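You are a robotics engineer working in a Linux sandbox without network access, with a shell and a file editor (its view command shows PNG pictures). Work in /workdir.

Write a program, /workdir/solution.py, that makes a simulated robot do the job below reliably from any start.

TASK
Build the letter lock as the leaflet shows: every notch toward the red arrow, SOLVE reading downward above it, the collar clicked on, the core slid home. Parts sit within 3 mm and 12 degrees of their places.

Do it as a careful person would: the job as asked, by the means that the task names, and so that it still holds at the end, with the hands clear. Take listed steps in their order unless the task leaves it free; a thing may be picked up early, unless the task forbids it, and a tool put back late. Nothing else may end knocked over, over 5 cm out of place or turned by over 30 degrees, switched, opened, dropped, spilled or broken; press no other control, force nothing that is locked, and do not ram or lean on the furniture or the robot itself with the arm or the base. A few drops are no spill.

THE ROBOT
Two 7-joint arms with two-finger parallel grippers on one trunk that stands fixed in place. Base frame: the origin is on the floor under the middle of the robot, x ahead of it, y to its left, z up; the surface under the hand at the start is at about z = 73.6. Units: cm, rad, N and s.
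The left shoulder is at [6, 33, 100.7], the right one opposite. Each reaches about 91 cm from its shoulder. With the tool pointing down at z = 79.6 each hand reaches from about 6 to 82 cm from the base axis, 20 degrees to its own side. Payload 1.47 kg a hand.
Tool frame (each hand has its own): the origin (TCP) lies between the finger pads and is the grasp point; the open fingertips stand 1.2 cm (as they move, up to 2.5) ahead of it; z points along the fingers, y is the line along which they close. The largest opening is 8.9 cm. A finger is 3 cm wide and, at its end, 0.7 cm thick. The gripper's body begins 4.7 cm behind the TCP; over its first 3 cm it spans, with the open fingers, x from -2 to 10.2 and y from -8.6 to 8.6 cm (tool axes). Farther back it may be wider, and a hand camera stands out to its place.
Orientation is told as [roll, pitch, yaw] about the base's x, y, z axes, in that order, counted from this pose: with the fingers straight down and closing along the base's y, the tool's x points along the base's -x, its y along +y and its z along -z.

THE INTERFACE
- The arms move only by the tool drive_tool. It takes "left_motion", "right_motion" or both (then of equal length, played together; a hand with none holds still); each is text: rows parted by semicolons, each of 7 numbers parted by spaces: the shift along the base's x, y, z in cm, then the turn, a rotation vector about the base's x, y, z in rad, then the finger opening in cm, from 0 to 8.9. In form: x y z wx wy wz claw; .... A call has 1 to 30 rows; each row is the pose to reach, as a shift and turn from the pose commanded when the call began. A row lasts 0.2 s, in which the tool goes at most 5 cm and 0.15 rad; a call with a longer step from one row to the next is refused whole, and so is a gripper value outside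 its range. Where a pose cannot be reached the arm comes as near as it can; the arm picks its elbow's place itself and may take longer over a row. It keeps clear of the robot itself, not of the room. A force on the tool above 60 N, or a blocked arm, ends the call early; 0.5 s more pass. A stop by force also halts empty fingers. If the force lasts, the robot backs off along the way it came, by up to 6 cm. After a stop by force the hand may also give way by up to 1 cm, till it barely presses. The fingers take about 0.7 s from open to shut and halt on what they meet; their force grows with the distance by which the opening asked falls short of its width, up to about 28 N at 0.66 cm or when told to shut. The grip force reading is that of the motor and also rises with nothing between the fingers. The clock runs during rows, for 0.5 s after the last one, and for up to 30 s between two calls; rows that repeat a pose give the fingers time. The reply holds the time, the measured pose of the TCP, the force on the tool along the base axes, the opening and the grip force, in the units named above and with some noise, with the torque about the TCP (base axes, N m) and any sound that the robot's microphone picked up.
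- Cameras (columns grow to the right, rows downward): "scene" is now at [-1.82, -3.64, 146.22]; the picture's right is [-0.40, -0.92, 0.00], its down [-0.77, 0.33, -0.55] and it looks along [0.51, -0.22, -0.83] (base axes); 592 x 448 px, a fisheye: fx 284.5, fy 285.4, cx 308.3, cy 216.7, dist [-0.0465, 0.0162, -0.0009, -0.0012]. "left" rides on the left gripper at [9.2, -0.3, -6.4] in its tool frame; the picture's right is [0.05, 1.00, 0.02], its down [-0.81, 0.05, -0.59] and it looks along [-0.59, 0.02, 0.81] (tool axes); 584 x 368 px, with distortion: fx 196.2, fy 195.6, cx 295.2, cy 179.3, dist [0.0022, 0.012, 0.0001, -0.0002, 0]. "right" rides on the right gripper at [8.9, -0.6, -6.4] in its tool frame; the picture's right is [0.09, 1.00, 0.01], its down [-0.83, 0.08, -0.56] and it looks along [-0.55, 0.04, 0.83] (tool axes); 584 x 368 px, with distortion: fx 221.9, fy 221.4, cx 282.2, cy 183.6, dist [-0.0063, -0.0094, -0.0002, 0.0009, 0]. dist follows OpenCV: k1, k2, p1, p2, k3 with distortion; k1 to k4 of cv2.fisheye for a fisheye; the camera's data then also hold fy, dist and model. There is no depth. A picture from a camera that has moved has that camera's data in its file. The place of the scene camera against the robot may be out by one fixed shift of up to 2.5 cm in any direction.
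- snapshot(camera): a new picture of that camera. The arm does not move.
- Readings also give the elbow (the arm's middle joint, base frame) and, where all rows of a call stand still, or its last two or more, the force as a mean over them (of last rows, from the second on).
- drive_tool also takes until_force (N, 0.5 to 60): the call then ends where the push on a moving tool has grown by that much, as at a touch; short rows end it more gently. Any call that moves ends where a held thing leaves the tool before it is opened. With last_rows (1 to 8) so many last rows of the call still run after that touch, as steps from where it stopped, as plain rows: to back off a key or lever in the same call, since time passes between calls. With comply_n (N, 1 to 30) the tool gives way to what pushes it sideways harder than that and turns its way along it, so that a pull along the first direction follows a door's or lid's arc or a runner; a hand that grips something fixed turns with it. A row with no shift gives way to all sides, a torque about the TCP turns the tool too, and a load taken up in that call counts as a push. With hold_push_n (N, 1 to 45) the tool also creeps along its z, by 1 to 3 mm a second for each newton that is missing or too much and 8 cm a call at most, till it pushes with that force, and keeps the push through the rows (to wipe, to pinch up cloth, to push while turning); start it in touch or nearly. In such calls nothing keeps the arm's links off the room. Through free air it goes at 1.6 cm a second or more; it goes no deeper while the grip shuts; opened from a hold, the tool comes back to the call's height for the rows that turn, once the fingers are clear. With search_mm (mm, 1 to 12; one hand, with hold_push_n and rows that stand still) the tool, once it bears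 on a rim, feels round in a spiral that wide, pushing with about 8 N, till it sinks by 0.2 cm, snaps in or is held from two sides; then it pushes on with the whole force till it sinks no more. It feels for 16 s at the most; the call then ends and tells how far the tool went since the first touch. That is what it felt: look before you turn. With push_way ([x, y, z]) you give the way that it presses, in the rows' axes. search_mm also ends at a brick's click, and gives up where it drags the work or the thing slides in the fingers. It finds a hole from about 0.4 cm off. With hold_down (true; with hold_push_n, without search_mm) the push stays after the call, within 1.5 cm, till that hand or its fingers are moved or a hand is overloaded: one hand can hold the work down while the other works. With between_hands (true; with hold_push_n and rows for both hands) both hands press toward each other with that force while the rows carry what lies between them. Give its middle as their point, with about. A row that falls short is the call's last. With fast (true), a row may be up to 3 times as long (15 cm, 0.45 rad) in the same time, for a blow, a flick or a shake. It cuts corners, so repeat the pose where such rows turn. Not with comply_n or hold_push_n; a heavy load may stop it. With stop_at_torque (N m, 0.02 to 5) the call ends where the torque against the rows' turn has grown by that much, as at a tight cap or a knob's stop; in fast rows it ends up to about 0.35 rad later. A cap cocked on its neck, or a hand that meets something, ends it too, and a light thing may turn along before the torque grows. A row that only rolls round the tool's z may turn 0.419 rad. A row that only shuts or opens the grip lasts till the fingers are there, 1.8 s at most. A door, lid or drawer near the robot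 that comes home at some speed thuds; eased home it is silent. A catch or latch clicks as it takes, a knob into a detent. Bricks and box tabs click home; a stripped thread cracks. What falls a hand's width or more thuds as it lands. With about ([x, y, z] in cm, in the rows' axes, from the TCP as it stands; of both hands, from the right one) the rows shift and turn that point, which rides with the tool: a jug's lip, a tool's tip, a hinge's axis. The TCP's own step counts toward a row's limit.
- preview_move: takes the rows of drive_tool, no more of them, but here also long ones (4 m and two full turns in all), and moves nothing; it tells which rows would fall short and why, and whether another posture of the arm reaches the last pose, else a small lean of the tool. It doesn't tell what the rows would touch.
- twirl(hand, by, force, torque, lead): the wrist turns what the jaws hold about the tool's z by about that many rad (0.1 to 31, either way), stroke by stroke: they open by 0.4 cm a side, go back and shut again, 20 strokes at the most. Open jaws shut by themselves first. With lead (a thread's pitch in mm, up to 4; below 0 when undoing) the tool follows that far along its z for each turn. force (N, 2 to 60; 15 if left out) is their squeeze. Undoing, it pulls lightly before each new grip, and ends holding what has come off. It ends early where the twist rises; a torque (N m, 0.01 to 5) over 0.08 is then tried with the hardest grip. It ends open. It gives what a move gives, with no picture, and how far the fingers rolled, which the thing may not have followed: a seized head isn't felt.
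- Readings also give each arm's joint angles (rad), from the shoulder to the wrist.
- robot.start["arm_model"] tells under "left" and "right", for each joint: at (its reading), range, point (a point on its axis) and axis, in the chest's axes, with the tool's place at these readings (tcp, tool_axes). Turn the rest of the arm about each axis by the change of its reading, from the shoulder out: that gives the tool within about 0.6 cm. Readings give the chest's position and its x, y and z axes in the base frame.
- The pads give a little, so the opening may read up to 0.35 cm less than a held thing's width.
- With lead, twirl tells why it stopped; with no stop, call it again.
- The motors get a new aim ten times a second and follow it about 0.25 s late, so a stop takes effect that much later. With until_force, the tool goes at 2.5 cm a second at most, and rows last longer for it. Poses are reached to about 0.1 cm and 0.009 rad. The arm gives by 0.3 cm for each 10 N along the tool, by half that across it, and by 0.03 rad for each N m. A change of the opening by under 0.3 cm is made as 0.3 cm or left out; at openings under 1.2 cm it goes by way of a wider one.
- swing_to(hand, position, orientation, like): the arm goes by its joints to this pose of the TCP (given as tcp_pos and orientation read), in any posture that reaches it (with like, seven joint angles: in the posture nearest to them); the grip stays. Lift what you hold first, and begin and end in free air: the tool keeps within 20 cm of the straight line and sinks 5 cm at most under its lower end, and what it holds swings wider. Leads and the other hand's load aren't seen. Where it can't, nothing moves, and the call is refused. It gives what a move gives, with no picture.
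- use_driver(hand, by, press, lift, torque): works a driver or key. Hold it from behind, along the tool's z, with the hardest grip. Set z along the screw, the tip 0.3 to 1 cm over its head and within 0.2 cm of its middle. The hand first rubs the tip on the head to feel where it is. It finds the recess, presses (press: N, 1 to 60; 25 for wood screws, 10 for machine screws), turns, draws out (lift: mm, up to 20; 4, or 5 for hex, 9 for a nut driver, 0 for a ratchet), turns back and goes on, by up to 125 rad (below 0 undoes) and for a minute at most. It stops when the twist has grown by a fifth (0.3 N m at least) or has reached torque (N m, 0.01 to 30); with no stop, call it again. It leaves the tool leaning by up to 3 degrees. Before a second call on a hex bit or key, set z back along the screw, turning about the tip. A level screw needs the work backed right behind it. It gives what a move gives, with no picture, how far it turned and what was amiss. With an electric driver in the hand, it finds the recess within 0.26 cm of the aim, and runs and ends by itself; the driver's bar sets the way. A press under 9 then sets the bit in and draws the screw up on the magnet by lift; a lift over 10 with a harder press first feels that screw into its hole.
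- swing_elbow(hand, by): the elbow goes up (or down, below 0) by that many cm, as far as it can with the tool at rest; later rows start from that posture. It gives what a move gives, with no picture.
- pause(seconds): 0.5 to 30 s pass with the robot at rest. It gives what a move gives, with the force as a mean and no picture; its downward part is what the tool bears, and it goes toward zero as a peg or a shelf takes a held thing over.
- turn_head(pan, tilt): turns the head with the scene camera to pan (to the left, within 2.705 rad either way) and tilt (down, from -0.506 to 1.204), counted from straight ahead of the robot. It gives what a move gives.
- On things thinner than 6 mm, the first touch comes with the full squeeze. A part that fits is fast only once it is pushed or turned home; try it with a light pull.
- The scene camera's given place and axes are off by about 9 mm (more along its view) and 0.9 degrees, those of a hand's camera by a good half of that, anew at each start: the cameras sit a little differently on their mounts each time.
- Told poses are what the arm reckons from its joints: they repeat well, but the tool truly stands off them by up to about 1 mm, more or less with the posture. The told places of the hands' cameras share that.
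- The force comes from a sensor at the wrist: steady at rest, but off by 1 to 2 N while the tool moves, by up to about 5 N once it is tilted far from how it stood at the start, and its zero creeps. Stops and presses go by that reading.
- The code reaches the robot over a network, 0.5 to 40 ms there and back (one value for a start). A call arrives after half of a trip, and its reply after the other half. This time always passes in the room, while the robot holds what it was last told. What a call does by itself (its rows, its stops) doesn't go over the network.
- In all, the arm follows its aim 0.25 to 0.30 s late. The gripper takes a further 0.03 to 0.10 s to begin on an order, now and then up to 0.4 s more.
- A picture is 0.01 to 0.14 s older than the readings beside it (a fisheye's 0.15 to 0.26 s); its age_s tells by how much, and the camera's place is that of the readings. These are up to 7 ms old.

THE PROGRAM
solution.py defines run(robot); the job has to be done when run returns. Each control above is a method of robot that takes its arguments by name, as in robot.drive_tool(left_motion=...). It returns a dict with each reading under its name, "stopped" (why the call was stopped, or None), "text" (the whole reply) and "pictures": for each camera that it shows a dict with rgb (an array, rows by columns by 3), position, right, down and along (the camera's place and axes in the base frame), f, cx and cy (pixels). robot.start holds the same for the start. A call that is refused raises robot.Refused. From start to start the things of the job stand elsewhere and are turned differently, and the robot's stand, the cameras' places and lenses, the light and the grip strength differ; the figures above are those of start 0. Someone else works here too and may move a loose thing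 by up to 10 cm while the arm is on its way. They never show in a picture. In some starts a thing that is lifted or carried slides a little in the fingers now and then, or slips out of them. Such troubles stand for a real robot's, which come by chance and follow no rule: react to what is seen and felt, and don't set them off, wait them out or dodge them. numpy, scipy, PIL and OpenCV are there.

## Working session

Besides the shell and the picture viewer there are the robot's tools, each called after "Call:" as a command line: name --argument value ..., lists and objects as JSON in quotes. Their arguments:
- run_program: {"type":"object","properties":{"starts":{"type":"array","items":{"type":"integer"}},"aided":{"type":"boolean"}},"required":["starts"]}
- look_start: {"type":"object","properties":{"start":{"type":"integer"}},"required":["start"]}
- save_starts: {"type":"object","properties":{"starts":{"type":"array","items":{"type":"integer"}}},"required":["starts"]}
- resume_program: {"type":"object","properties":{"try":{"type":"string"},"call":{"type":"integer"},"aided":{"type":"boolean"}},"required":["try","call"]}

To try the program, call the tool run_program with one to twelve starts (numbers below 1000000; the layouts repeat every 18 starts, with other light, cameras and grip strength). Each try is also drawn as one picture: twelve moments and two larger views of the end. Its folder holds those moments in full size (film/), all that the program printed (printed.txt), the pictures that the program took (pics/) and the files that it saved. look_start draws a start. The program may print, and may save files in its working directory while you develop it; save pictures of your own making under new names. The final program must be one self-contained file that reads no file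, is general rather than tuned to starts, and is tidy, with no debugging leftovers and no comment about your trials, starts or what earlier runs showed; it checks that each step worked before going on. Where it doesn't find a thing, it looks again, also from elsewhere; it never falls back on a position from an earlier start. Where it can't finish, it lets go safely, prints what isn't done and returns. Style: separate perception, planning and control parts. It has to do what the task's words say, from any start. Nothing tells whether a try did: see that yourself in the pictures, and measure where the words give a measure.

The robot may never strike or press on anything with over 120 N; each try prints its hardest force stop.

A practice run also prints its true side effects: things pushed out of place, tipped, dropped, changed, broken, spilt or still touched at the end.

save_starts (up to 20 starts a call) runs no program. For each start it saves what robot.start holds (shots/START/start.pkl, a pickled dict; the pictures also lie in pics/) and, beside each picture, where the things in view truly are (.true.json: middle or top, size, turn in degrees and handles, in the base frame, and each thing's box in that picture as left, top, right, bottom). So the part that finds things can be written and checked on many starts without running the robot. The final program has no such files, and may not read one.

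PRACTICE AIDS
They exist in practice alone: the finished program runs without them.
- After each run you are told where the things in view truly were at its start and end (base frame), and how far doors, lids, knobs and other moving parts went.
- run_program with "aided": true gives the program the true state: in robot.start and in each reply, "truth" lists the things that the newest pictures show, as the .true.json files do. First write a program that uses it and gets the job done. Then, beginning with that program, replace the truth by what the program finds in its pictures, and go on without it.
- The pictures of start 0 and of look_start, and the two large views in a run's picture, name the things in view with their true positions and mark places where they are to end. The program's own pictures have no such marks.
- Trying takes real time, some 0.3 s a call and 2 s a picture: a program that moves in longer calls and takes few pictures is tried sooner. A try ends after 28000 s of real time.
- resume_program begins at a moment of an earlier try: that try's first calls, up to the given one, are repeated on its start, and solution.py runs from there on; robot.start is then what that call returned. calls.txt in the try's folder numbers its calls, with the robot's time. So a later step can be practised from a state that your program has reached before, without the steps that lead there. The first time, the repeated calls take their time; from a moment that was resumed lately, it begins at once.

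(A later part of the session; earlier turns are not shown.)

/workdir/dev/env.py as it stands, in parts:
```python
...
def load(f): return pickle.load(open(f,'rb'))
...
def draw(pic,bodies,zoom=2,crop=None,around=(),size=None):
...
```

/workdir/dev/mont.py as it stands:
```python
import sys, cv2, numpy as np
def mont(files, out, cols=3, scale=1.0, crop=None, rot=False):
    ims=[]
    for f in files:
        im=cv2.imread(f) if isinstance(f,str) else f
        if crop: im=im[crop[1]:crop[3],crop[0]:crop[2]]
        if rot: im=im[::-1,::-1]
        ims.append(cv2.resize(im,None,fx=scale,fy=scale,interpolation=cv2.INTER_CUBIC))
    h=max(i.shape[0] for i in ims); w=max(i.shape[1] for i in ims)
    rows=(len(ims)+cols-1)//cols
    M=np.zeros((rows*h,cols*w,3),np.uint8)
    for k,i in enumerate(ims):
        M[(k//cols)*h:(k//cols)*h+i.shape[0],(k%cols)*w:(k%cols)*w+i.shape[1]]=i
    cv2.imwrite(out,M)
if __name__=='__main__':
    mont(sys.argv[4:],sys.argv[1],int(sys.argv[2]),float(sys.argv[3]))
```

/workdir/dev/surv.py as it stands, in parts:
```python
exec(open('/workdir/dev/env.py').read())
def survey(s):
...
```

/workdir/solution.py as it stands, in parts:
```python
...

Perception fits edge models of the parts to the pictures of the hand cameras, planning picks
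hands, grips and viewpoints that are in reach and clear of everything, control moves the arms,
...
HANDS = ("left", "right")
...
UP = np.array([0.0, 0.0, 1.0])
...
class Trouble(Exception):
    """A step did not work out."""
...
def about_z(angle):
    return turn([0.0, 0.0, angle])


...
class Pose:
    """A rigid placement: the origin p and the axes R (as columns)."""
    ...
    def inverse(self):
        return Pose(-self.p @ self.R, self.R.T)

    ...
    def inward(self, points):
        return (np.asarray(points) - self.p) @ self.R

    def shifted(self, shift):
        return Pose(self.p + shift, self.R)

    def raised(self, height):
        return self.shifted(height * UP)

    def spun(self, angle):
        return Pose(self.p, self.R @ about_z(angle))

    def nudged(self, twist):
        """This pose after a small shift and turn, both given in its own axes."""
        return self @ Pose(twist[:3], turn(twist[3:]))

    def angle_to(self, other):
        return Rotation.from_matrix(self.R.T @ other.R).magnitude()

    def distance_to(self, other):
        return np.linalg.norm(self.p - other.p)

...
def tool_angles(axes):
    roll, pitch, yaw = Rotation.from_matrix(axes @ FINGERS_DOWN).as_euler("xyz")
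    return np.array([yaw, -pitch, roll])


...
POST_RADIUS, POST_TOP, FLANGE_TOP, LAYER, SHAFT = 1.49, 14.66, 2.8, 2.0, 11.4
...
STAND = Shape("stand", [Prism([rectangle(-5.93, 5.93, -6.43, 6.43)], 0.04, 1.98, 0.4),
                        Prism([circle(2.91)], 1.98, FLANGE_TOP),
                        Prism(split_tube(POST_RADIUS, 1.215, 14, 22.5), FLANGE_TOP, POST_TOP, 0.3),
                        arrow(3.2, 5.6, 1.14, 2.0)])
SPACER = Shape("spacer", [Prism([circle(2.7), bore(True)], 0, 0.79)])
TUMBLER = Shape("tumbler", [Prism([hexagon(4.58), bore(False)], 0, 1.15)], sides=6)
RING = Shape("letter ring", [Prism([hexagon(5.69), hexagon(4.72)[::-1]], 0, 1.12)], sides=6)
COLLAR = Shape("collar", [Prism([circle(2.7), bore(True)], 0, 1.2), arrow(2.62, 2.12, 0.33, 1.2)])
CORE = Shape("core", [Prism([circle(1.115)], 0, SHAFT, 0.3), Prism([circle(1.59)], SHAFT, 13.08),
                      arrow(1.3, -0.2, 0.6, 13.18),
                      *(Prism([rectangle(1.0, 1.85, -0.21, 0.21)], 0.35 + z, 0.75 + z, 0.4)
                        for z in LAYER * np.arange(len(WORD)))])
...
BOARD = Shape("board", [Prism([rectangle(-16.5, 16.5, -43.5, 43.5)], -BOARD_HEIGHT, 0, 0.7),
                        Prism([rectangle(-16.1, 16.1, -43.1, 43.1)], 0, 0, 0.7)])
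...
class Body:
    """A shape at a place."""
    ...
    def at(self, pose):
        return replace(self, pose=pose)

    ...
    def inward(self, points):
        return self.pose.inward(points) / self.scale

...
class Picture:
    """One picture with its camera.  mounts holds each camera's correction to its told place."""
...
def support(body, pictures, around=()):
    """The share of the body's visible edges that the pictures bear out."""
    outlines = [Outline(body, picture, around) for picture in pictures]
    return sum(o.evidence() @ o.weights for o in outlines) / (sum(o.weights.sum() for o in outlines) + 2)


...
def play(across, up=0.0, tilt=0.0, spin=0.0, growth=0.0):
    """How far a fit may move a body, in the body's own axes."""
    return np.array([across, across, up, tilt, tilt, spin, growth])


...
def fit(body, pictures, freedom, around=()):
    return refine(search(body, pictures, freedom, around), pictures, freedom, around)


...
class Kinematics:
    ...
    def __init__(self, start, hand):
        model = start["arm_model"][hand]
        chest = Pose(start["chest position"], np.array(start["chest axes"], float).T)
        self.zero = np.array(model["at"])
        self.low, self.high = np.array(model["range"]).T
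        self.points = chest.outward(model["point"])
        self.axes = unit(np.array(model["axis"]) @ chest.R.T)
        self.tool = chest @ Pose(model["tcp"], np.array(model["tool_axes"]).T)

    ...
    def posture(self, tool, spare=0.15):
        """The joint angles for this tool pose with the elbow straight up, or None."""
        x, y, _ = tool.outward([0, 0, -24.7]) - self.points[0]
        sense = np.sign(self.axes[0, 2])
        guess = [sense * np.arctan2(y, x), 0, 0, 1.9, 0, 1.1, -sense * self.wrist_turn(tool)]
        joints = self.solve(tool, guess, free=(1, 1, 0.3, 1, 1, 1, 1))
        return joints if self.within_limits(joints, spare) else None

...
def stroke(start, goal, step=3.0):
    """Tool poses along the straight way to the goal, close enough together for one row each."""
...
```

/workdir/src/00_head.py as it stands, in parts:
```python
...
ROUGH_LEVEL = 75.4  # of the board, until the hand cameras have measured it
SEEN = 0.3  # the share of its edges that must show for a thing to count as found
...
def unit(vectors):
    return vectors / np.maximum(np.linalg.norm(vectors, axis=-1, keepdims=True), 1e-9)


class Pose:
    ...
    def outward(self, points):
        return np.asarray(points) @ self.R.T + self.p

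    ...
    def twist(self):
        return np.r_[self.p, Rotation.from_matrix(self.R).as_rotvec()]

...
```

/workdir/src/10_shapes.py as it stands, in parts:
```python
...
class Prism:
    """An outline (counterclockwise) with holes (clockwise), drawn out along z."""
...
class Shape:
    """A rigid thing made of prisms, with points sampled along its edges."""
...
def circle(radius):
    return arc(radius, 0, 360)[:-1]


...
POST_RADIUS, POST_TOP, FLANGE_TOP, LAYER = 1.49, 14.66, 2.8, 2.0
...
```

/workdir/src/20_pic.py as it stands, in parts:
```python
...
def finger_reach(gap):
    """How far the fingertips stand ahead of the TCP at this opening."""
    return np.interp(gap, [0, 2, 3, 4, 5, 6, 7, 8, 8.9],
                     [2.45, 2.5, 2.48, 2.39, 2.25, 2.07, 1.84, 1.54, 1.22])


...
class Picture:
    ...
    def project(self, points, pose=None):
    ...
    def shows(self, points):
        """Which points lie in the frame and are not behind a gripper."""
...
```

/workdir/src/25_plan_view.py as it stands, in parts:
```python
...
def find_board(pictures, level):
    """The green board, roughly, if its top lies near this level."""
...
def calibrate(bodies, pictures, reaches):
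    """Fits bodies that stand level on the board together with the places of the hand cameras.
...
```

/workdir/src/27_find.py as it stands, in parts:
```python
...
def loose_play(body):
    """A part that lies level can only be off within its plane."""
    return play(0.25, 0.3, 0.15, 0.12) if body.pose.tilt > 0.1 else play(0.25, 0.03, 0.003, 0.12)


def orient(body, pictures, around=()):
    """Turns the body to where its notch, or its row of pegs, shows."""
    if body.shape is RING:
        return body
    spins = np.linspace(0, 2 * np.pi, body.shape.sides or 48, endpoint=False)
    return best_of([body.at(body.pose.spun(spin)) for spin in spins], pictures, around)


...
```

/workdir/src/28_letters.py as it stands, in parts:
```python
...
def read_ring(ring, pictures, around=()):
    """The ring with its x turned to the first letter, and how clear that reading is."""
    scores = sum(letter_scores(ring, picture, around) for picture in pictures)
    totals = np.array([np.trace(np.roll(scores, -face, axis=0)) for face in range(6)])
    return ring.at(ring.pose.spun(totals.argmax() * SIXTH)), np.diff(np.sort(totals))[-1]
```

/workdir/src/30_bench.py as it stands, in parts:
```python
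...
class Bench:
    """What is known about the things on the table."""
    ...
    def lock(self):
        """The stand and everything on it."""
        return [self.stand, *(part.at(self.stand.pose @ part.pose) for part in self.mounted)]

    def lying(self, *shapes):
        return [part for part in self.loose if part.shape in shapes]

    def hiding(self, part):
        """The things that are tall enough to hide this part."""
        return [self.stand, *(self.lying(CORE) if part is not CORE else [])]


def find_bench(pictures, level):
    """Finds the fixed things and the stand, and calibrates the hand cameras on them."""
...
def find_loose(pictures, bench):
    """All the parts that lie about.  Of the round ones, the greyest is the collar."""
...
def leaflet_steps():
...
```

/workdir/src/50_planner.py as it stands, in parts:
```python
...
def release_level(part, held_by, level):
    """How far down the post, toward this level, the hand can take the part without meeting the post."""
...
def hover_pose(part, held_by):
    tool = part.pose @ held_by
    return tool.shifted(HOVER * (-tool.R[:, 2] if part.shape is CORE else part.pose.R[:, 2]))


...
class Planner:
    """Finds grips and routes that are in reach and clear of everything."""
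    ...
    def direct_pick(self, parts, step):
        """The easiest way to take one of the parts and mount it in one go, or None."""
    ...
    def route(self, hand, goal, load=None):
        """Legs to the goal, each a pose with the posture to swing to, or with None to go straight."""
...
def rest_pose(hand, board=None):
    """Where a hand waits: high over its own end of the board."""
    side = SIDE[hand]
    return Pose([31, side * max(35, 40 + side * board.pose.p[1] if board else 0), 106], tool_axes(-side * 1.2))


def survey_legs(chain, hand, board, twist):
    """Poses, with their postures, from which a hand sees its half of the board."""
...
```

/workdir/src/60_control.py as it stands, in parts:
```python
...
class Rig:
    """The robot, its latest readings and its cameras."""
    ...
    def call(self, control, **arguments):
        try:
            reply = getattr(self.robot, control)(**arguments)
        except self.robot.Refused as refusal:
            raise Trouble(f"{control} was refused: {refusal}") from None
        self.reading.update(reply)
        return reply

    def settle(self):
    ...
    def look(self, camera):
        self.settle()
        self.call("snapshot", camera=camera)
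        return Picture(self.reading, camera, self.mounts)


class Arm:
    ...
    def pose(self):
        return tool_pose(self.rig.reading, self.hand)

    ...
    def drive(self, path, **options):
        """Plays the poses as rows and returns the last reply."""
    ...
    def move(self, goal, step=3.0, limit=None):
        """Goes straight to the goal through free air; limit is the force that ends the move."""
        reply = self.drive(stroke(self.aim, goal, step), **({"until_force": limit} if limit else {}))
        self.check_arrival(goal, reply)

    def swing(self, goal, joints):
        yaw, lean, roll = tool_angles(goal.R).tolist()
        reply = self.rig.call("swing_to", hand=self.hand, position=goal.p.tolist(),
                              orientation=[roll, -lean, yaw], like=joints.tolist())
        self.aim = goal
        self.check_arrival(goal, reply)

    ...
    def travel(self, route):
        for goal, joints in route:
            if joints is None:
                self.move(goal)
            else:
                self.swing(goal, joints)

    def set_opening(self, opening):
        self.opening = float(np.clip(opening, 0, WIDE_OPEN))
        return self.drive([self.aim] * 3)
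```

```bash
cd /workdir && python3 - <<'EOF'
f='/workdir/src/60_control.py'; s=open(f).read()
s=s.replace('''    def set_opening(''','''    def ease(self, goal):
        """Goes to the goal and works off what the joints' friction leaves over."""
        self.move(goal.shifted(self.aim.p - self.pose.p), step=1.0)
        for _ in range(4):
            miss = goal.p - self.pose.p
            if np.linalg.norm(miss * [1, 1, 0.3]) < 0.025:
                break
            self.drive([self.aim.shifted(0.8 * miss)] * 3)

    def press_down(self, depth, force, step=0.2):
        """Goes down until the force is met; tells whether it was."""
        return bool(self.drive(stroke(self.aim, self.aim.raised(-depth), step), until_force=force)["stopped"])

    def set_opening(''')
s=s.replace('''            if joints is None:
                self.move(goal)
            else:
                self.swing(goal, joints)''','''            if joints is not None:
                self.swing(goal, joints)
            elif self.aim.distance_to(goal) + self.aim.angle_to(goal) > 0.01:
                self.move(goal)''')
s=s.replace("        self.reading.update(reply)\n","        self.reading.update(reply)\n        record(self, control, arguments, reply)  # dev\n")
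open(f,'w').write(s)
EOF
cat > src/70_job.py <<'EOF'
# ======================================================================================
# The job
# ======================================================================================

class Job:
    def __init__(self, robot):
        self.rig = Rig(robot)
        self.arms = self.rig.arms
        self.bench = self.planner = None

    def survey(self, twist=0.0):
        for hand, arm in self.arms.items():
            arm.swing(rest_pose(hand), arm.chain.posture(rest_pose(hand)))
        board = find_board([self.rig.look("scene")], ROUGH_LEVEL)
        pictures = []
        for hand, arm in self.arms.items():
            for leg in survey_legs(arm.chain, hand, board, twist):
                arm.swing(*leg)
                pictures.append(self.rig.look(hand))
            rest = rest_pose(hand, board)
            arm.swing(rest, arm.chain.posture(rest))
            pictures.append(self.rig.look(hand))
        bench = find_bench(pictures, ROUGH_LEVEL)
        loose = find_loose(pictures, bench)
        level = [part for part in loose if part.pose.tilt < 0.05 and abs(part.pose.p[2] - bench.board.pose.p[2]) < 0.3]
        flat = [part.at(Pose([*part.pose.p[:2], bench.board.pose.p[2]], about_z(part.pose.yaw))) for part in level]
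        bench.board, bench.stand, *flat = calibrate([bench.board, bench.stand, *flat], pictures, (1.5, 0.8))
        bench.loose = flat + [replace(part, scale=bench.scale) for part in loose if part not in level]
        self.bench, self.planner = bench, Planner(self.arms, bench)
        note("survey", len(bench.loose), bench.stand.pose.p, bench.scale)  # dev

    def go(self, arm, goal, load=None):
        arm.travel(self.planner.route(arm.hand, goal, load))

    def park(self, arm):
        rest = rest_pose(arm.hand, self.bench.board)
        if arm.aim.distance_to(rest) > 1:
            self.go(arm, rest)

    def inspect(self, arm, part):
        """Measures a loose part anew from where the hand is."""
        pictures, around = [self.rig.look(arm.hand)], self.bench.hiding(part.shape)
        seen = fit(part, pictures, loose_play(part), around)
        if part.shape is RING:
            read, clarity = read_ring(seen, pictures, around)
            seen = read if clarity > 0.1 else seen
            note(" clarity", clarity)  # dev
        else:
            seen = fit(orient(seen, pictures, around), pictures, loose_play(part), around)
        note(" seen", (part.pose.inverse() @ seen.pose).twist, support(seen, pictures, around))  # dev
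        show(pictures[0], [seen], around)  # dev
        if support(seen, pictures, around) < SEEN:
            raise Trouble(f"the {part.shape.name} is no longer where it was")
        part.pose = seen.pose

    def fetch(self, step):
        for _ in range(4):
            pick = self.planner.direct_pick(self.bench.lying(step.shape), step)
            if not pick:
                raise Trouble(f"no {step.shape.name} can be reached")
            arm, part, planned = self.arms[pick.hand], pick.part, pick.part.pose
            note(step.name, pick.hand, part.pose.p, "tilt", part.pose.tilt, "grip", tool_angles(pick.held_by.R)[:2])  # dev
            self.park(self.arms[HANDS[pick.hand == HANDS[0]]])
            arm.set_opening(part.width + SPREAD)
            self.go(arm, hover_pose(part, pick.held_by))
            self.inspect(arm, part)
            if part.pose.angle_to(planned) < 0.15 and part.pose.distance_to(planned) < 0.5:
                break
        else:
            raise Trouble(f"the {step.shape.name} looks different each time")
        grasp, hover = part.pose @ pick.held_by, hover_pose(part, pick.held_by)
        arm.move(grasp.shifted(0.5 * (hover.p - grasp.p)))
        arm.move(grasp, step=0.4, limit=5)
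        arm.set_opening(part.width - 0.7)
        note(" gap", arm.gap - part.width, "force", arm.force, "off", arm.pose.p - grasp.p)  # dev
        self.bench.loose.remove(part)
        held = part.at(arm.pose.inverse() @ part.pose)
        arm.move(grasp.raised(HOVER), step=1.0)
        return arm, held

    def see_held(self, arm, held, picture):
        seen = fit(held.at(arm.pose @ held.pose), [picture], play(0.25, 0.2, 0.04, 0.06))
        note(" held", (held.pose.inverse() @ arm.pose.inverse() @ seen.pose).twist, support(seen, [picture]))  # dev
        return held.at(arm.pose.inverse() @ seen.pose)

    def see_stand(self, picture, around):
        bench = self.bench
        around = [*around, *bench.lock[1:]]
        seen = fit(bench.stand, [picture], play(0.3, 0.15, 0.002, 0.03), around)
        note(" stand", seen.pose.p - bench.stand.pose.p, (bench.stand.pose.inverse() @ seen.pose).twist[3:], support(seen, [picture], around))  # dev
        top = seen.top
        bench.stand = seen.at(Pose(top - seen.height * UP, about_z(seen.pose.yaw)))

    def mount(self, arm, held, step):
        bench = self.bench

        def tool_at(level):
            return step.pose(bench.stand, level) @ held.pose.inverse()

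        def place():
            return bench.stand.inward((arm.pose @ held.pose).p)

        self.go(arm, tool_at(ABOVE_POST), held)
        for level in (POST_TOP + 0.5, POST_TOP + 0.3):
            picture = self.rig.look(arm.hand)
            held = self.see_held(arm, held, picture)
            self.see_stand(picture, [held.at(arm.pose @ held.pose)])
            show(picture, [held.at(arm.pose @ held.pose), *bench.lock])  # dev
            arm.ease(tool_at(level))
            note(" eased", place())  # dev
        blocked = arm.press_down(1.2, 4)
        note(" thread blocked", blocked, place(), arm.force)  # dev
        if blocked:
            picture = self.rig.look(arm.hand)  # dev
            held = self.see_held(arm, held, picture)  # dev
            self.see_stand(picture, [held.at(arm.pose @ held.pose)])  # dev
            show(picture, [held.at(arm.pose @ held.pose), *bench.lock])  # dev
            note(" at", place())  # dev
            reply = arm.drive([arm.aim] * 3, hold_push_n=8, search_mm=3, push_way=[0, 0, -1])
            arm.aim = arm.pose
            note(" search", place(), reply["text"][:400])  # dev
        level = release_level(held, held.pose.inverse(), step.level)
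        if place()[2] > level + 1.8:
            blocked = arm.press_down((place()[2] - level - 1.6) * bench.scale, 5, 0.5)
            note(" slide blocked", blocked, place(), arm.force)  # dev
        if step.shape is RING:
            picture = self.rig.look(arm.hand)
            show(picture, [held.at(arm.pose @ held.pose), *bench.lock])  # dev
            tumbler = bench.lock[-1]
            arm.ease(tumbler.pose.spun(step.spin).raised(1.5) @ held.pose.inverse())
        blocked = arm.press_down((place()[2] - level + 0.4 * (level == step.level)) * bench.scale, 4)
        note(" seat blocked", blocked, place(), "level", level, step.level, arm.force)  # dev
        if step.shape is COLLAR:
            arm.press_down(3, 45)
            note(" pressed", place(), arm.force, self.rig.reading["text"][:300])  # dev
        arm.set_opening(held.width + 1.0)
        arm.move(tool_at(POST_TOP + 1.5 if step.shape is not CORE else step.level + 4), step=2.0)
        picture = self.rig.look(arm.hand)
        part = held.at(step.pose(bench.stand, step.level))
        self.see_stand(picture, [part])
        part = fit(held.at(step.pose(bench.stand, step.level)), [picture], play(0.08, 0.1, 0.01, 0.1), bench.lock)
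        note(" placed", (step.pose(bench.stand, step.level).inverse() @ part.pose).twist, support(part, [picture], bench.lock))  # dev
        show(picture, [part, *bench.lock])  # dev
        bench.mounted.append(part.at(bench.stand.pose.inverse() @ part.pose))

    def build(self):
        if not restore(self):  # dev
            self.survey()
        for step in leaflet_steps()[len(self.bench.mounted):]:
            checkpoint(self)  # dev
            arm, held = self.fetch(step)
            self.mount(arm, held, step)
        for arm in self.arms.values():
            self.park(arm)


def run(robot):
    Job(robot).build()
EOF
cat > dev/hooks.py <<'EOF'


# ---- development hooks
import pickle, time, base64, zlib
np.set_printoptions(precision=3, suppress=True, linewidth=200)
DEV = {"calls": 0, "shown": 0, "t0": time.time()}
def note(*a):
    print(f"[{DEV['calls']}]", *(f"{x:.3f}" if isinstance(x, (float, np.floating)) else x for x in a))
def record(rig, control, arguments, reply):
    DEV["calls"] += 1
    with open("replies.txt", "a") as f:
        f.write(f"[{DEV['calls']}] {control} { {k: v for k, v in arguments.items() if 'motion' not in k} } t={time.time()-DEV['t0']:.0f} :: " + " | ".join(reply["text"].splitlines()) + "\n")
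    for key in reply:
        if "sound" in key or "hear" in key: note("SOUND", reply[key])
    if control == "snapshot":
        r = {k: v for k, v in rig.reading.items() if k not in ("truth", "text", "arm_model")}
        r["pictures"] = {c: {**d, "rgb": cv2.imencode(".jpg", np.asarray(d["rgb"]), [1, 97, cv2.IMWRITE_JPEG_SAMPLING_FACTOR, cv2.IMWRITE_JPEG_SAMPLING_FACTOR_444])[1]} for c, d in r["pictures"].items()}
        r["mounts"] = {k: m.twist for k, m in rig.mounts.items()}
        DEV["last"] = DEV["calls"]
        with open("shots.pkl", "ab") as f: pickle.dump(("shot", DEV["calls"], r), f)
def pack(b): return (b.shape.name, b.pose.twist.tolist(), float(b.scale))
def unpack(t): return Body({s.name: s for s in (STAND, BOARD, SPACER, TUMBLER, RING, COLLAR, CORE)}[t[0]], Pose().nudged(np.array(t[1])), t[2])
def show(picture, bodies, around=()):
    with open("shots.pkl", "ab") as f: pickle.dump(("fit", DEV["last"], ([pack(b) for b in bodies], [pack(b) for b in around])), f)
def checkpoint(job):
    b = job.bench
    state = dict(board=pack(b.board), stand=pack(b.stand), leaflet=b.leaflet.twist.tolist(), box=b.box.twist.tolist(), loose=[pack(x) for x in b.loose], mounted=[pack(x) for x in b.mounted],
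                 mounts={k: m.twist.tolist() for k, m in job.rig.mounts.items()}, arms={h: (a.aim.twist.tolist(), float(a.opening)) for h, a in job.arms.items()})
    with open("states.txt", "a") as f: f.write(repr((len(b.mounted), DEV["calls"], state)) + "\n")
    if len(b.mounted) >= STOP_AT: raise SystemExit
def restore(job):
    if not STATE: return False
    s = STATE
    job.bench = Bench(unpack(s["board"]), unpack(s["stand"]), Pose().nudged(np.array(s["leaflet"])), Pose().nudged(np.array(s["box"])), [unpack(x) for x in s["loose"]], [unpack(x) for x in s["mounted"]])
    job.planner = Planner(job.arms, job.bench)
    for k, t in s["mounts"].items(): job.rig.mounts[k] = Pose().nudged(np.array(t))
    for h, (t, o) in s["arms"].items(): job.arms[h].aim, job.arms[h].opening = Pose().nudged(np.array(t)), o
    DEV["calls"] = CALL0
    return True
_run = run
def run(robot):
    try: _run(robot)
    except SystemExit: pass
    print("real time %.0f s, cpu %.0f s" % (time.time() - DEV["t0"], time.process_time()))
EOF
cat > dev/build.py <<'EOF'
"""build.py final | dev [stop_at] | resume RUN STEP [stop_at]"""
import sys,glob,re,ast
src=''.join(open(f).read() for f in sorted(glob.glob('/workdir/src/*.py')))
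mode=sys.argv[1]
if mode=='final':
    out=''.join(l for l in src.splitlines(True) if not l.rstrip().endswith('# dev'))
else:
    state,call=None,0; rest=sys.argv[2:]
    if mode=='resume':
        for l in open(f'/workdir/runs/{rest[0]}/states.txt'):
            n,c,s=ast.literal_eval(l)
            if n==int(rest[1]): state,call=s,c; break
        print('resume',rest[0],'call',call); rest=rest[2:]
    out=src+open('/workdir/dev/hooks.py').read()+f'STOP_AT={int(rest[0]) if rest else 99}\nCALL0={call}\nSTATE={state!r}\n'
compile(out,'solution.py','exec'); open('/workdir/solution.py','w').write(out)
EOF
cat > dev/shots.py <<'EOF'
exec(open('/workdir/dev/env.py').read())
SHP={s.name:s for s in (STAND,BOARD,SPACER,TUMBLER,RING,COLLAR,CORE)}
def unpack(t): return Body(SHP[t[0]],Pose().nudged(np.array(t[1])),t[2])
def shots(run):
    S,F={},{}
    with open(f'/workdir/runs/{run}/shots.pkl','rb') as f:
        while True:
            try: k,n,d=pickle.load(f)
            except EOFError: break
            (S if k=='shot' else F)[n]=d
    return S,F
def picture(r):
    r=dict(r); r['pictures']={c:{**d,'rgb':cv2.imdecode(d['rgb'],1)} for c,d in r['pictures'].items()}
    return Picture(r,list(r['pictures'])[0],{k:Pose().nudged(t) for k,t in r['mounts'].items()})
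if __name__=='__main__' and sys.argv[0].endswith('shots.py'):
    S,F=shots(sys.argv[1]); ims=[]; size=int(os.environ.get('SZ',450))
    for a in sys.argv[2:]:
        n=int(a.rstrip('fwn')); n=max(k for k in S if k<=n); p=picture(S[n]); B,A=([unpack(t) for t in x] for x in F.get(n,([],[])))
        if 'f' in a or not B: im=draw(p,[] if 'n' in a else B,size/368,around=A)
        else: im=draw(p,[] if 'n' in a else B,crop=replace(B[0],scale=B[0].scale*(2 if 'w' in a else 1.1)),around=A,size=size)
        cv2.putText(im,str(n),(4,20),0,0.7,(255,255,255),2); ims.append(im)
    mont(ims,'/tmp/a.png',min(len(ims),1800//max(i.shape[1] for i in ims)))
EOF
python3 dev/build.py dev 3
```

```text
(no output)
```

Call:
run_program --starts '[0]'

```text
start 0: the program crashed; ended at 177 s after 121 calls; force stops 0; side effects: the hand isn't clear of lock ring2; picture: runs/011_start0/film.png
truly, at the start (base frame, cm): lock stand middle [43.2, -21.5, 82.1], turned 170.0 degrees; spacer ring middle [36.8, 12.6, 75.0], turned 93.0 degrees; brass tumbler middle [46.2, 26.8, 75.1], turned 75.0 degrees; letter ring middle [37.0, -37.5, 75.6], turned 137.0 degrees; spacer ring middle [45.8, 13.5, 75.4], turned 126.0 degrees; brass tumbler middle [42.8, 22.0, 75.6], turned -101.0 degrees; letter ring middle [39.4, -53.3, 75.6], turned 53.0 degrees; spacer ring middle [26.5, -49.9, 75.4], turned 115.0 degrees; brass tumbler middle [54.0, 12.4, 75.6], turned 162.0 degrees; letter ring middle [39.2, -44.4, 75.6], turned 162.0 degrees; spacer ring middle [54.7, -1.6, 75.4], turned 174.0 degrees; brass tumbler middle [39.5, -0.2, 75.6], turned 8.0 degrees; letter ring middle [46.7, -46.1, 75.6], turned -84.0 degrees; spacer ring middle [64.5, 8.4, 75.4], turned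 -164.0 degrees; brass tumbler middle [70.0, 18.0, 75.6], turned -96.0 degrees; letter ring middle [52.5, -38.6, 75.6], turned -73.0 degrees
truly, at the end (base frame, cm): lock stand middle [43.2, -21.5, 82.1], turned 170.0 degrees; spacer ring middle [43.1, -21.5, 78.7], turned 171.0 degrees; brass tumbler middle [46.2, 26.8, 75.1], turned 75.0 degrees; letter ring middle [37.0, -37.5, 75.6], turned 137.0 degrees; spacer ring middle [45.8, 13.5, 75.4], turned 126.0 degrees; brass tumbler middle [42.8, 22.0, 75.6], turned -101.0 degrees; letter ring middle [38.7, -53.7, 75.6], turned 54.0 degrees; spacer ring middle [26.5, -49.9, 75.4], turned 115.0 degrees; brass tumbler middle [54.0, 12.4, 75.6], turned 162.0 degrees; letter ring middle [39.2, -44.4, 75.6], turned 162.0 degrees; spacer ring middle [54.7, -1.6, 75.4], turned 174.0 degrees; brass tumbler middle [40.0, -0.1, 75.6], turned 8.0 degrees; letter ring middle [46.7, -46.1, 75.6], turned -84.0 degrees; spacer ring middle [64.5, 8.4, 75.4], turned -164.0 degrees; brass tumbler middle [70.0, 18.0, 75.6], turned -96.0 degrees; letter ring middle [52.5, -38.6, 75.6], turned -73.0 degrees
lse [-0.035 -0.055  7.611] level 7.600 2.800 [-0.3 -0.2  0. ]
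[75]  stand [-0.028 -0.01  -0.007] [ 0.001 -0.     0.   ] 0.599
[75]  placed [-0.099  0.024  0.172  0.001  0.003  0.063] 0.476
[75] tumbler 1 right [39.513 -0.226 75.112] tilt 0.000 grip [1.047 0.54 ]
[81]  seen [-0.178 -0.113  0.012 -0.001 -0.002 -0.004] 0.625
[84]  gap -0.964 force [-0.7  0.3  0.6] off [-0.01   0.301  0.515]
[90]  held [ 0.512 -0.104 -0.143 -0.044 -0.048 -0.015] 0.149
[90]  stand [ 0.002 -0.075 -0.11 ] [ 0.     0.    -0.002] 0.567
[91]  eased [ 0.025 -0.013 15.18 ]
[93]  held [ 0.18  -0.003  0.1    0.04  -0.037 -0.079] 0.147
[93]  stand [0.028 0.003 0.049] [-0.    -0.001 -0.001] 0.502
[98]  eased [-0.032 -0.054 14.945]
[99]  thread blocked False [-0.03   0.051 13.71 ] [ 0.1 -0.1 -0.2]
[100]  slide blocked True [ 0.047 -0.139 13.323] [1.2 0.6 1.3]
[101]  seat blocked True [ 0.047 -0.162 13.303] level 3.590 3.590 [1.7 0.6 0.4]
[105]  stand [-0.003 -0.017  0.005] [0.    0.001 0.008] 0.536
[105]  placed [ 0.025  0.036  0.038 -0.002  0.001 -0.078] 0.198
[105] ring E right [ 39.235 -44.401  75.112] tilt 0.000 grip [-2.094  0.54 ]
[111]  clarity 0.790
[111]  seen [ 0.058  0.086 -0.009 -0.     0.001 -3.14 ] 0.693
[111] ring E right [ 39.428 -53.395  75.112] tilt 0.000 grip [-2.094  0.54 ]
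[117]  clarity 0.476
[117]  seen [ 0.02   0.102  0.018 -0.001  0.    -0.005] 0.632
[120]  gap -0.713 force [2.9 2.8 8.1] off [0.4   0.154 0.435]
Traceback (most recent call last):
  File "solution.py", line 1551, in run
    try: _run(robot)
         ~~~~^^^^^^^
  File "solution.py", line 1509, in run
    Job(robot).build()
    ~~~~~~~~~~~~~~~~^^
  File "solution.py", line 1502, in build
    arm, held = self.fetch(step)
                ~~~~~~~~~~^^^^^^
  File "solution.py", line 1429, in fetch
    arm.move(grasp.raised(HOVER), step=1.0)
    ~~~~~~~~^^^^^^^^^^^^^^^^^^^^^^^^^^^^^^^
  File "solution.py", line 1313, in move
    self.check_arrival(goal, reply)
    ~~~~~~~~~~~~~~~~~~^^^^^^^^^^^^^
  File "solution.py", line 1325, in check_arrival
    raise Trouble(f"the {self.hand} hand did not arrive ({reply['stopped'] or 'out of reach'})")
<run_path>.Trouble: the right hand did not arrive (stopped in row 3 (right hand): the held thing left the tool; the commanded pose is now the measured one)
```

```bash
cd /workdir && head -18 runs/011_start0/printed.txt; grep -E '^\[(82|83|84|85|118|119|120|121)\]' runs/011_start0/replies.txt | sed -E 's/left_[^|]*\|//g; s/chest.*//' | cut -c1-520; python3 dev/shots.py 011_start0 52w 60w 66w 75w 81w 90w 93w 117w
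```

```text
[46] survey 17 [ 43.162 -21.516  75.112] 0.964
[46] spacer 1 right [36.908 12.433 74.698] tilt 0.413 grip [ 3.142 -0.   ]
[51]  seen [0.073 0.116 0.143 0.004 0.006 0.023] 0.648
[54]  gap -0.011 force [-0.3 -1.2  2.4] off [ 0.057 -0.     0.046]
[59]  held [-0.008 -0.016 -0.058 -0.008 -0.004 -0.001] 0.577
[59]  stand [ 0.026  0.005 -0.019] [ 0.001  0.    -0.001] 0.547
[61]  eased [ 0.017 -0.025 15.123]
[63]  held [ 0.009 -0.018  0.044 -0.001  0.002  0.   ] 0.561
[63]  stand [0.008 0.061 0.123] [ 0.     0.001 -0.001] 0.546
[68]  eased [-0.049 -0.041 14.927]
[69]  thread blocked False [-0.067  0.003 13.692] [-0.2 -0.2  0. ]
[70]  slide blocked False [-0.029 -0.038  9.199] [-0.4 -0.2  0. ]
[71]  seat blocked False [-0.035 -0.055  7.611] level 7.600 2.800 [-0.3 -0.2  0. ]
[75]  stand [-0.028 -0.01  -0.007] [ 0.001 -0.     0.   ] 0.599
[75]  placed [-0.099  0.024  0.172  0.001  0.003  0.063] 0.476
[75] tumbler 1 right [39.513 -0.226 75.112] tilt 0.000 grip [1.047 0.54 ]
[81]  seen [-0.178 -0.113  0.012 -0.001 -0.002 -0.004] 0.625
[84]  gap -0.964 force [-0.7  0.3  0.6] off [-0.01   0.301  0.515]
[82] drive_tool {} t=135 :: time_s: 128.8 |         right_tcp_pos: [38.31, 0.32, 80.32] | right_orientation: [-0.002, -0.539, -0.377] | right_wrist_force: [0.1, -0.2, -0.2] | right_wrist_torque: [0.01, -0.01, 0.01] | right_finger_gap: 5.67 | right_gripper_force: 0.1 | right_joint angles: [0.986, 0.241, -0.021, 2.32, -0.923, 0.672, -1.033] | right_elbow: [12.81, -22.99, 127.91] | right joints allow a turn about the tool's z of: [4.189, -2.094] | 
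[83] drive_tool {'until_force': 5} t=137 :: time_s: 130.6 |         right_tcp_pos: [38.28, 0.37, 78.03] | right_orientation: [-0.002, -0.539, -0.375] | right_wrist_force: [0.2, -0.3, 0.0] | right_wrist_torque: [0.03, 0.03, 0.01] | right_finger_gap: 5.67 | right_gripper_force: 0.2 | right_joint angles: [0.988, 0.304, -0.03, 2.311, -0.977, 0.635, -0.969] | right_elbow: [13.69, -21.61, 127.1] | right joints allow a turn about the tool's z of: [5.236, -2.094] | 
[84] drive_tool {} t=142 :: time_s: 132.8 |          right_tcp_pos: [38.24, 0.69, 78.56] | right_orientation: [0.005, -0.537, -0.377] | right_wrist_force: [-0.7, 0.3, 0.6] | right_mean force: [-2.14, 0.22, 6.06] | right_wrist_torque: [-0.06, -0.01, -0.02] | right_finger_gap: 3.45 | right_gripper_force: 2.4 | right_joint angles: [0.988, 0.291, -0.024, 2.309, -0.967, 0.641, -0.977] | right_elbow: [13.51, -21.9, 127.29] | right joints allow a turn about the tool's z of: [5.236, -2.094] | 
[85] drive_tool {} t=143 :: time_s: 134.2 |         right_tcp_pos: [38.18, 0.31, 82.51] | right_orientation: [-0.002, -0.538, -0.382] | right_wrist_force: [0.2, -0.1, -0.2] | right_wrist_torque: [0.0, 0.02, -0.01] | right_finger_gap: 3.72 | right_gripper_force: 0.1 | right_joint angles: [0.972, 0.185, 0.003, 2.323, -0.869, 0.716, -1.087] | right_elbow: [11.91, -24.29, 128.51] | right joints allow a turn about the tool's z of: [4.189, -1.92] | 
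[118] drive_tool {} t=179 :: time_s: 172.0 |         right_tcp_pos: [40.54, -52.83, 80.16] | right_orientation: [0.0, -0.541, -2.73] | right_wrist_force: [0.3, 0.2, 0.0] | right_wrist_torque: [-0.04, 0.05, 0.0] | right_finger_gap: 6.72 | right_gripper_force: 0.2 | right_joint angles: [-0.323, 0.328, -0.014, 2.142, -0.396, 1.117, -0.494] | right_elbow: [19.6, -37.59, 126.81] | right joints allow a turn about the tool's z of: [3.665, -2.618] | 
[119] drive_tool {'until_force': 5} t=180 :: time_s: 173.7 |         right_tcp_pos: [40.55, -52.87, 77.89] | right_orientation: [0.0, -0.541, -2.73] | right_wrist_force: [0.0, 0.0, 0.0] | right_wrist_torque: [-0.01, 0.0, -0.01] | right_finger_gap: 6.72 | right_gripper_force: 0.0 | right_joint angles: [-0.323, 0.38, -0.019, 2.145, -0.405, 1.066, -0.475] | right_elbow: [20.91, -38.1, 125.99] | right joints allow a turn about the tool's z of: [4.538, -2.793] | 
[120] drive_tool {} t=185 :: time_s: 176.0 |          right_tcp_pos: [40.94, -52.72, 78.34] | right_orientation: [0.002, -0.537, -2.727] | right_wrist_force: [2.9, 2.8, 8.1] | right_mean force: [2.3, 2.23, 7.42] | right_wrist_torque: [0.04, -0.02, -0.01] | right_finger_gap: 4.77 | right_gripper_force: 8.9 | right_joint angles: [-0.319, 0.375, -0.016, 2.136, -0.401, 1.077, -0.478] | right_elbow: [20.79, -38.0, 126.01] | right joints allow a turn about the tool's z of: [4.538, -2.793] | 
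[121] drive_tool {} t=187 :: time_s: 177.0 |         right_tcp_pos: [40.57, -52.82, 80.43] | right_orientation: [-0.002, -0.541, -2.728] | right_wrist_force: [-0.2, 0.3, -0.1] | right_wrist_torque: [-0.06, -0.02, 0.01] | right_finger_gap: 4.83 | right_gripper_force: 0.0 | right_joint angles: [-0.319, 0.323, -0.016, 2.14, -0.393, 1.126, -0.497] | right_elbow: [19.51, -37.6, 126.79] | right joints allow a turn about the tool's z of: [3.665, -2.618] | 
```

View /tmp/a.png

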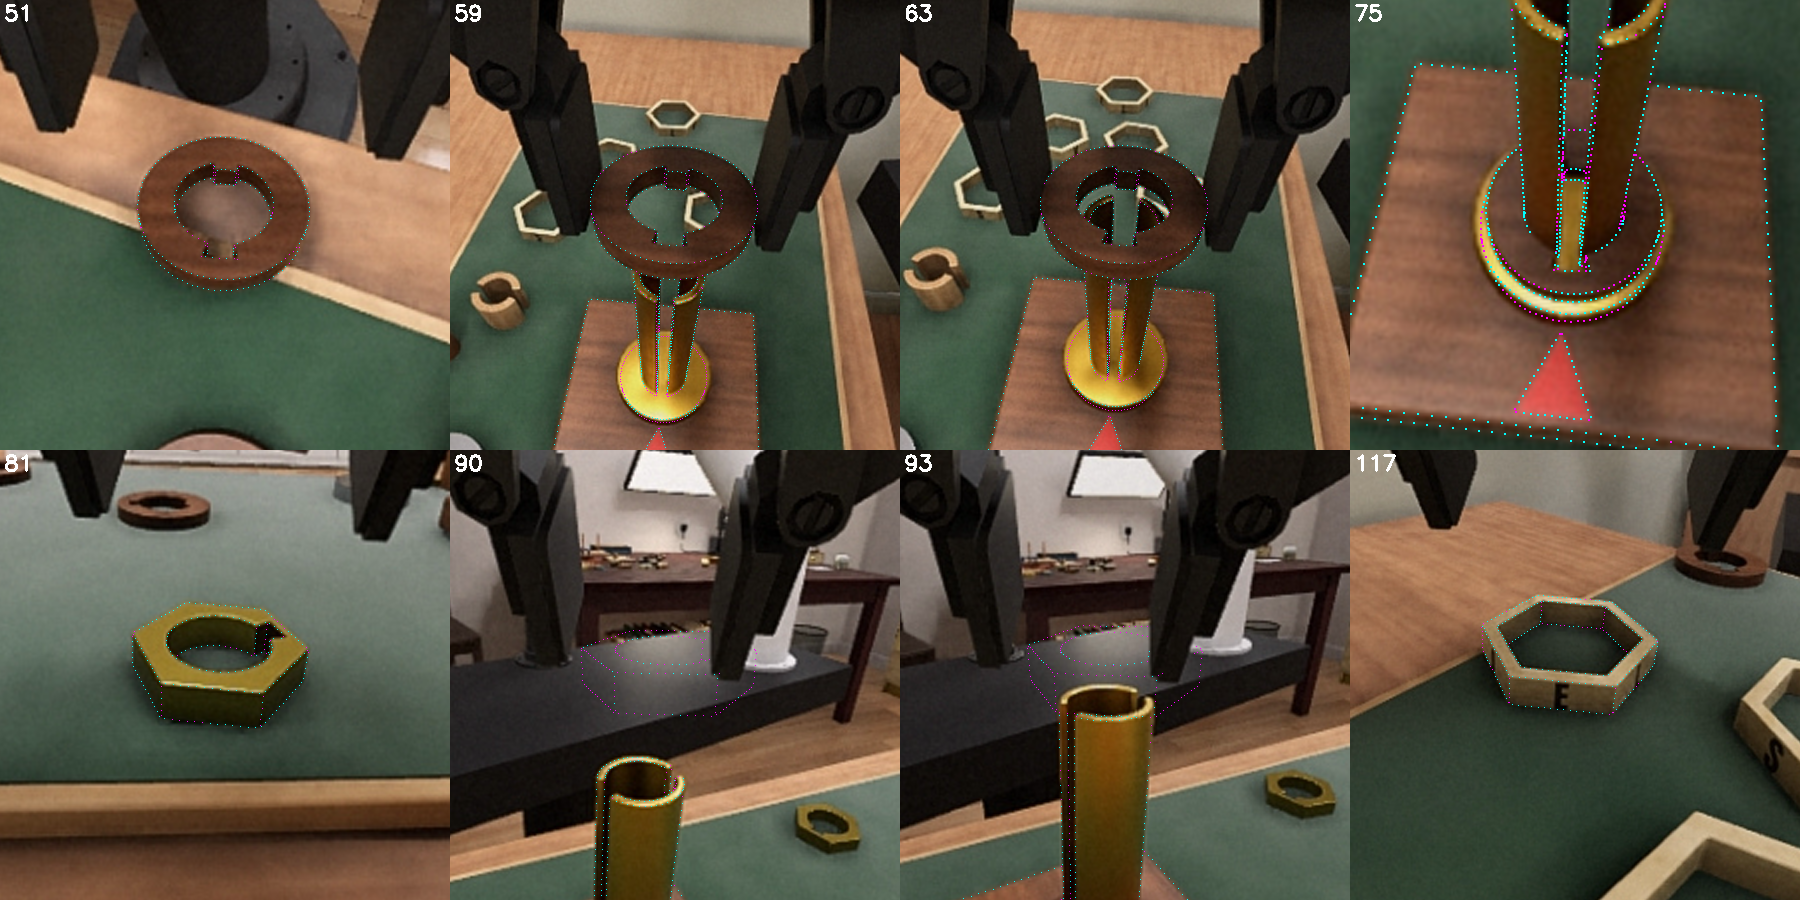

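```bash
cd /workdir && cat > /tmp/c.py <<'EOF'
exec(open('/workdir/dev/shots.py').read())
S,F=shots('011_start0'); ims=[]
for n in (51,117):
    p=picture(S[n]); tool,gap=p.hands[1]; tip=finger_reach(gap)
    im=(255*(p.rgb[:,:,::-1]/255)**0.45).astype(np.uint8); z=5; im=cv2.resize(im,None,fx=z,fy=z,interpolation=cv2.INTER_CUBIC)
    for sd in (1,-1):
        for x in (-1.5,-1,-.5,0,.5,1,1.5):
            for b in (0,.5,1,2,3):
                q=(p.project(tool.outward([x,sd*gap/2,tip-b]))+.5)*z; cv2.circle(im,tuple(q.astype(int)),2,(0,0,255),-1)
    c=((p.project(tool.outward([0,0,1]))+.5)*z).astype(int)
    ims.append(im[c[1]-220:c[1]+220,c[0]-450:c[0]+450][::-1,::-1])
B,C=load('/workdir/dev/meas.pkl'); log=load('/workdir/runs/008_start0/log.pkl'); M={'right':Pose()}
P=[Picture(r,'right',M) for r in log]
for p,(a,R) in zip(P,C): p.told=Pose(a,R)
st=Body(STAND,Pose(*B[0][1:]),.968); fl=Body(Shape('f',[Prism([circle(2.8)],2,3.4)]),st.pose,.968)
Q=sorted([p for p in P if p.shows(fl.outward(fl.shape.points)).all() and np.linalg.norm(p.pose.p-fl.pose.p)<24],key=lambda p:unit(p.pose.p-fl.pose.p)[2])
ims.append(np.hstack([draw(p,[fl],crop=fl,size=440) for p in Q[:2]])); ims.append(np.hstack([draw(p,[fl],crop=fl,size=440) for p in (Q[len(Q)//2],Q[-1])]))
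mont(ims,'/tmp/a.png',2)
EOF
python3 /tmp/c.py; ls runs
```

```text
002_start1
003_start0
004_start0
006_start3
007_start8
008_start0
009_start0
009_start1
009_start10
009_start11
009_start2
009_start3
009_start4
009_start5
009_start6
009_start7
009_start8
009_start9
010_start12
010_start13
010_start14
010_start15
010_start16
010_start17
011_start0Traceback (most recent call last):
  File "/tmp/c.py", line 17, in <module>
    ims.append(np.hstack([draw(p,[fl],crop=fl,size=440) for p in Q[:2]])); ims.append(np.hstack([draw(p,[fl],crop=fl,size=440) for p in (Q[len(Q)//2],Q[-1])]))
               ~~~~~~~~~^^^^^^^^^^^^^^^^^^^^^^^^^^^^^^^^^^^^^^^^^^^^^^^^
    return _nx.concatenate(arrs, 1, dtype=dtype, casting=casting)
           ~~~~~~~~~~~~~~~^^^^^^^^^^^^^^^^^^^^^^^^^^^^^^^^^^^^^^^
ValueError: need at least one array to concatenate
```

View /tmp/a.png

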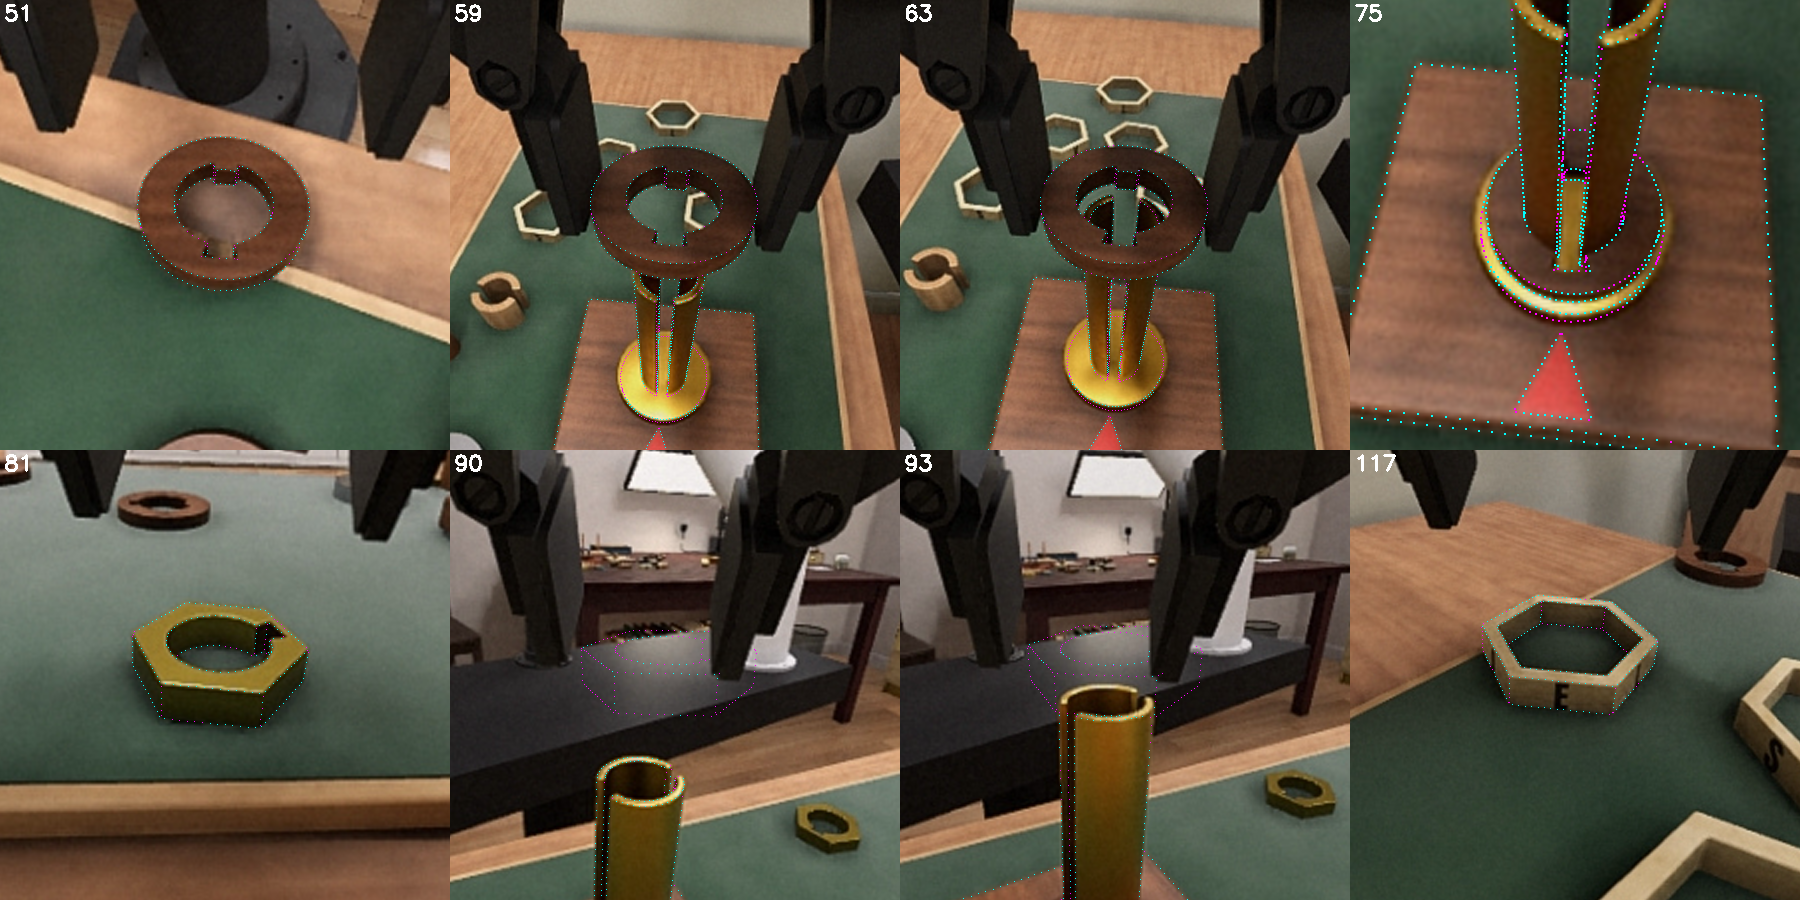

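```bash
cd /workdir
sed -i 's/fl.shape.points)).all() and np.linalg.norm(p.pose.p-fl.pose.p)<24/fl.shape.points)).mean()>.7 and np.linalg.norm(p.pose.p-fl.pose.p)<30/' /tmp/c.py && python3 /tmp/c.py
```

```text
(no output)
```

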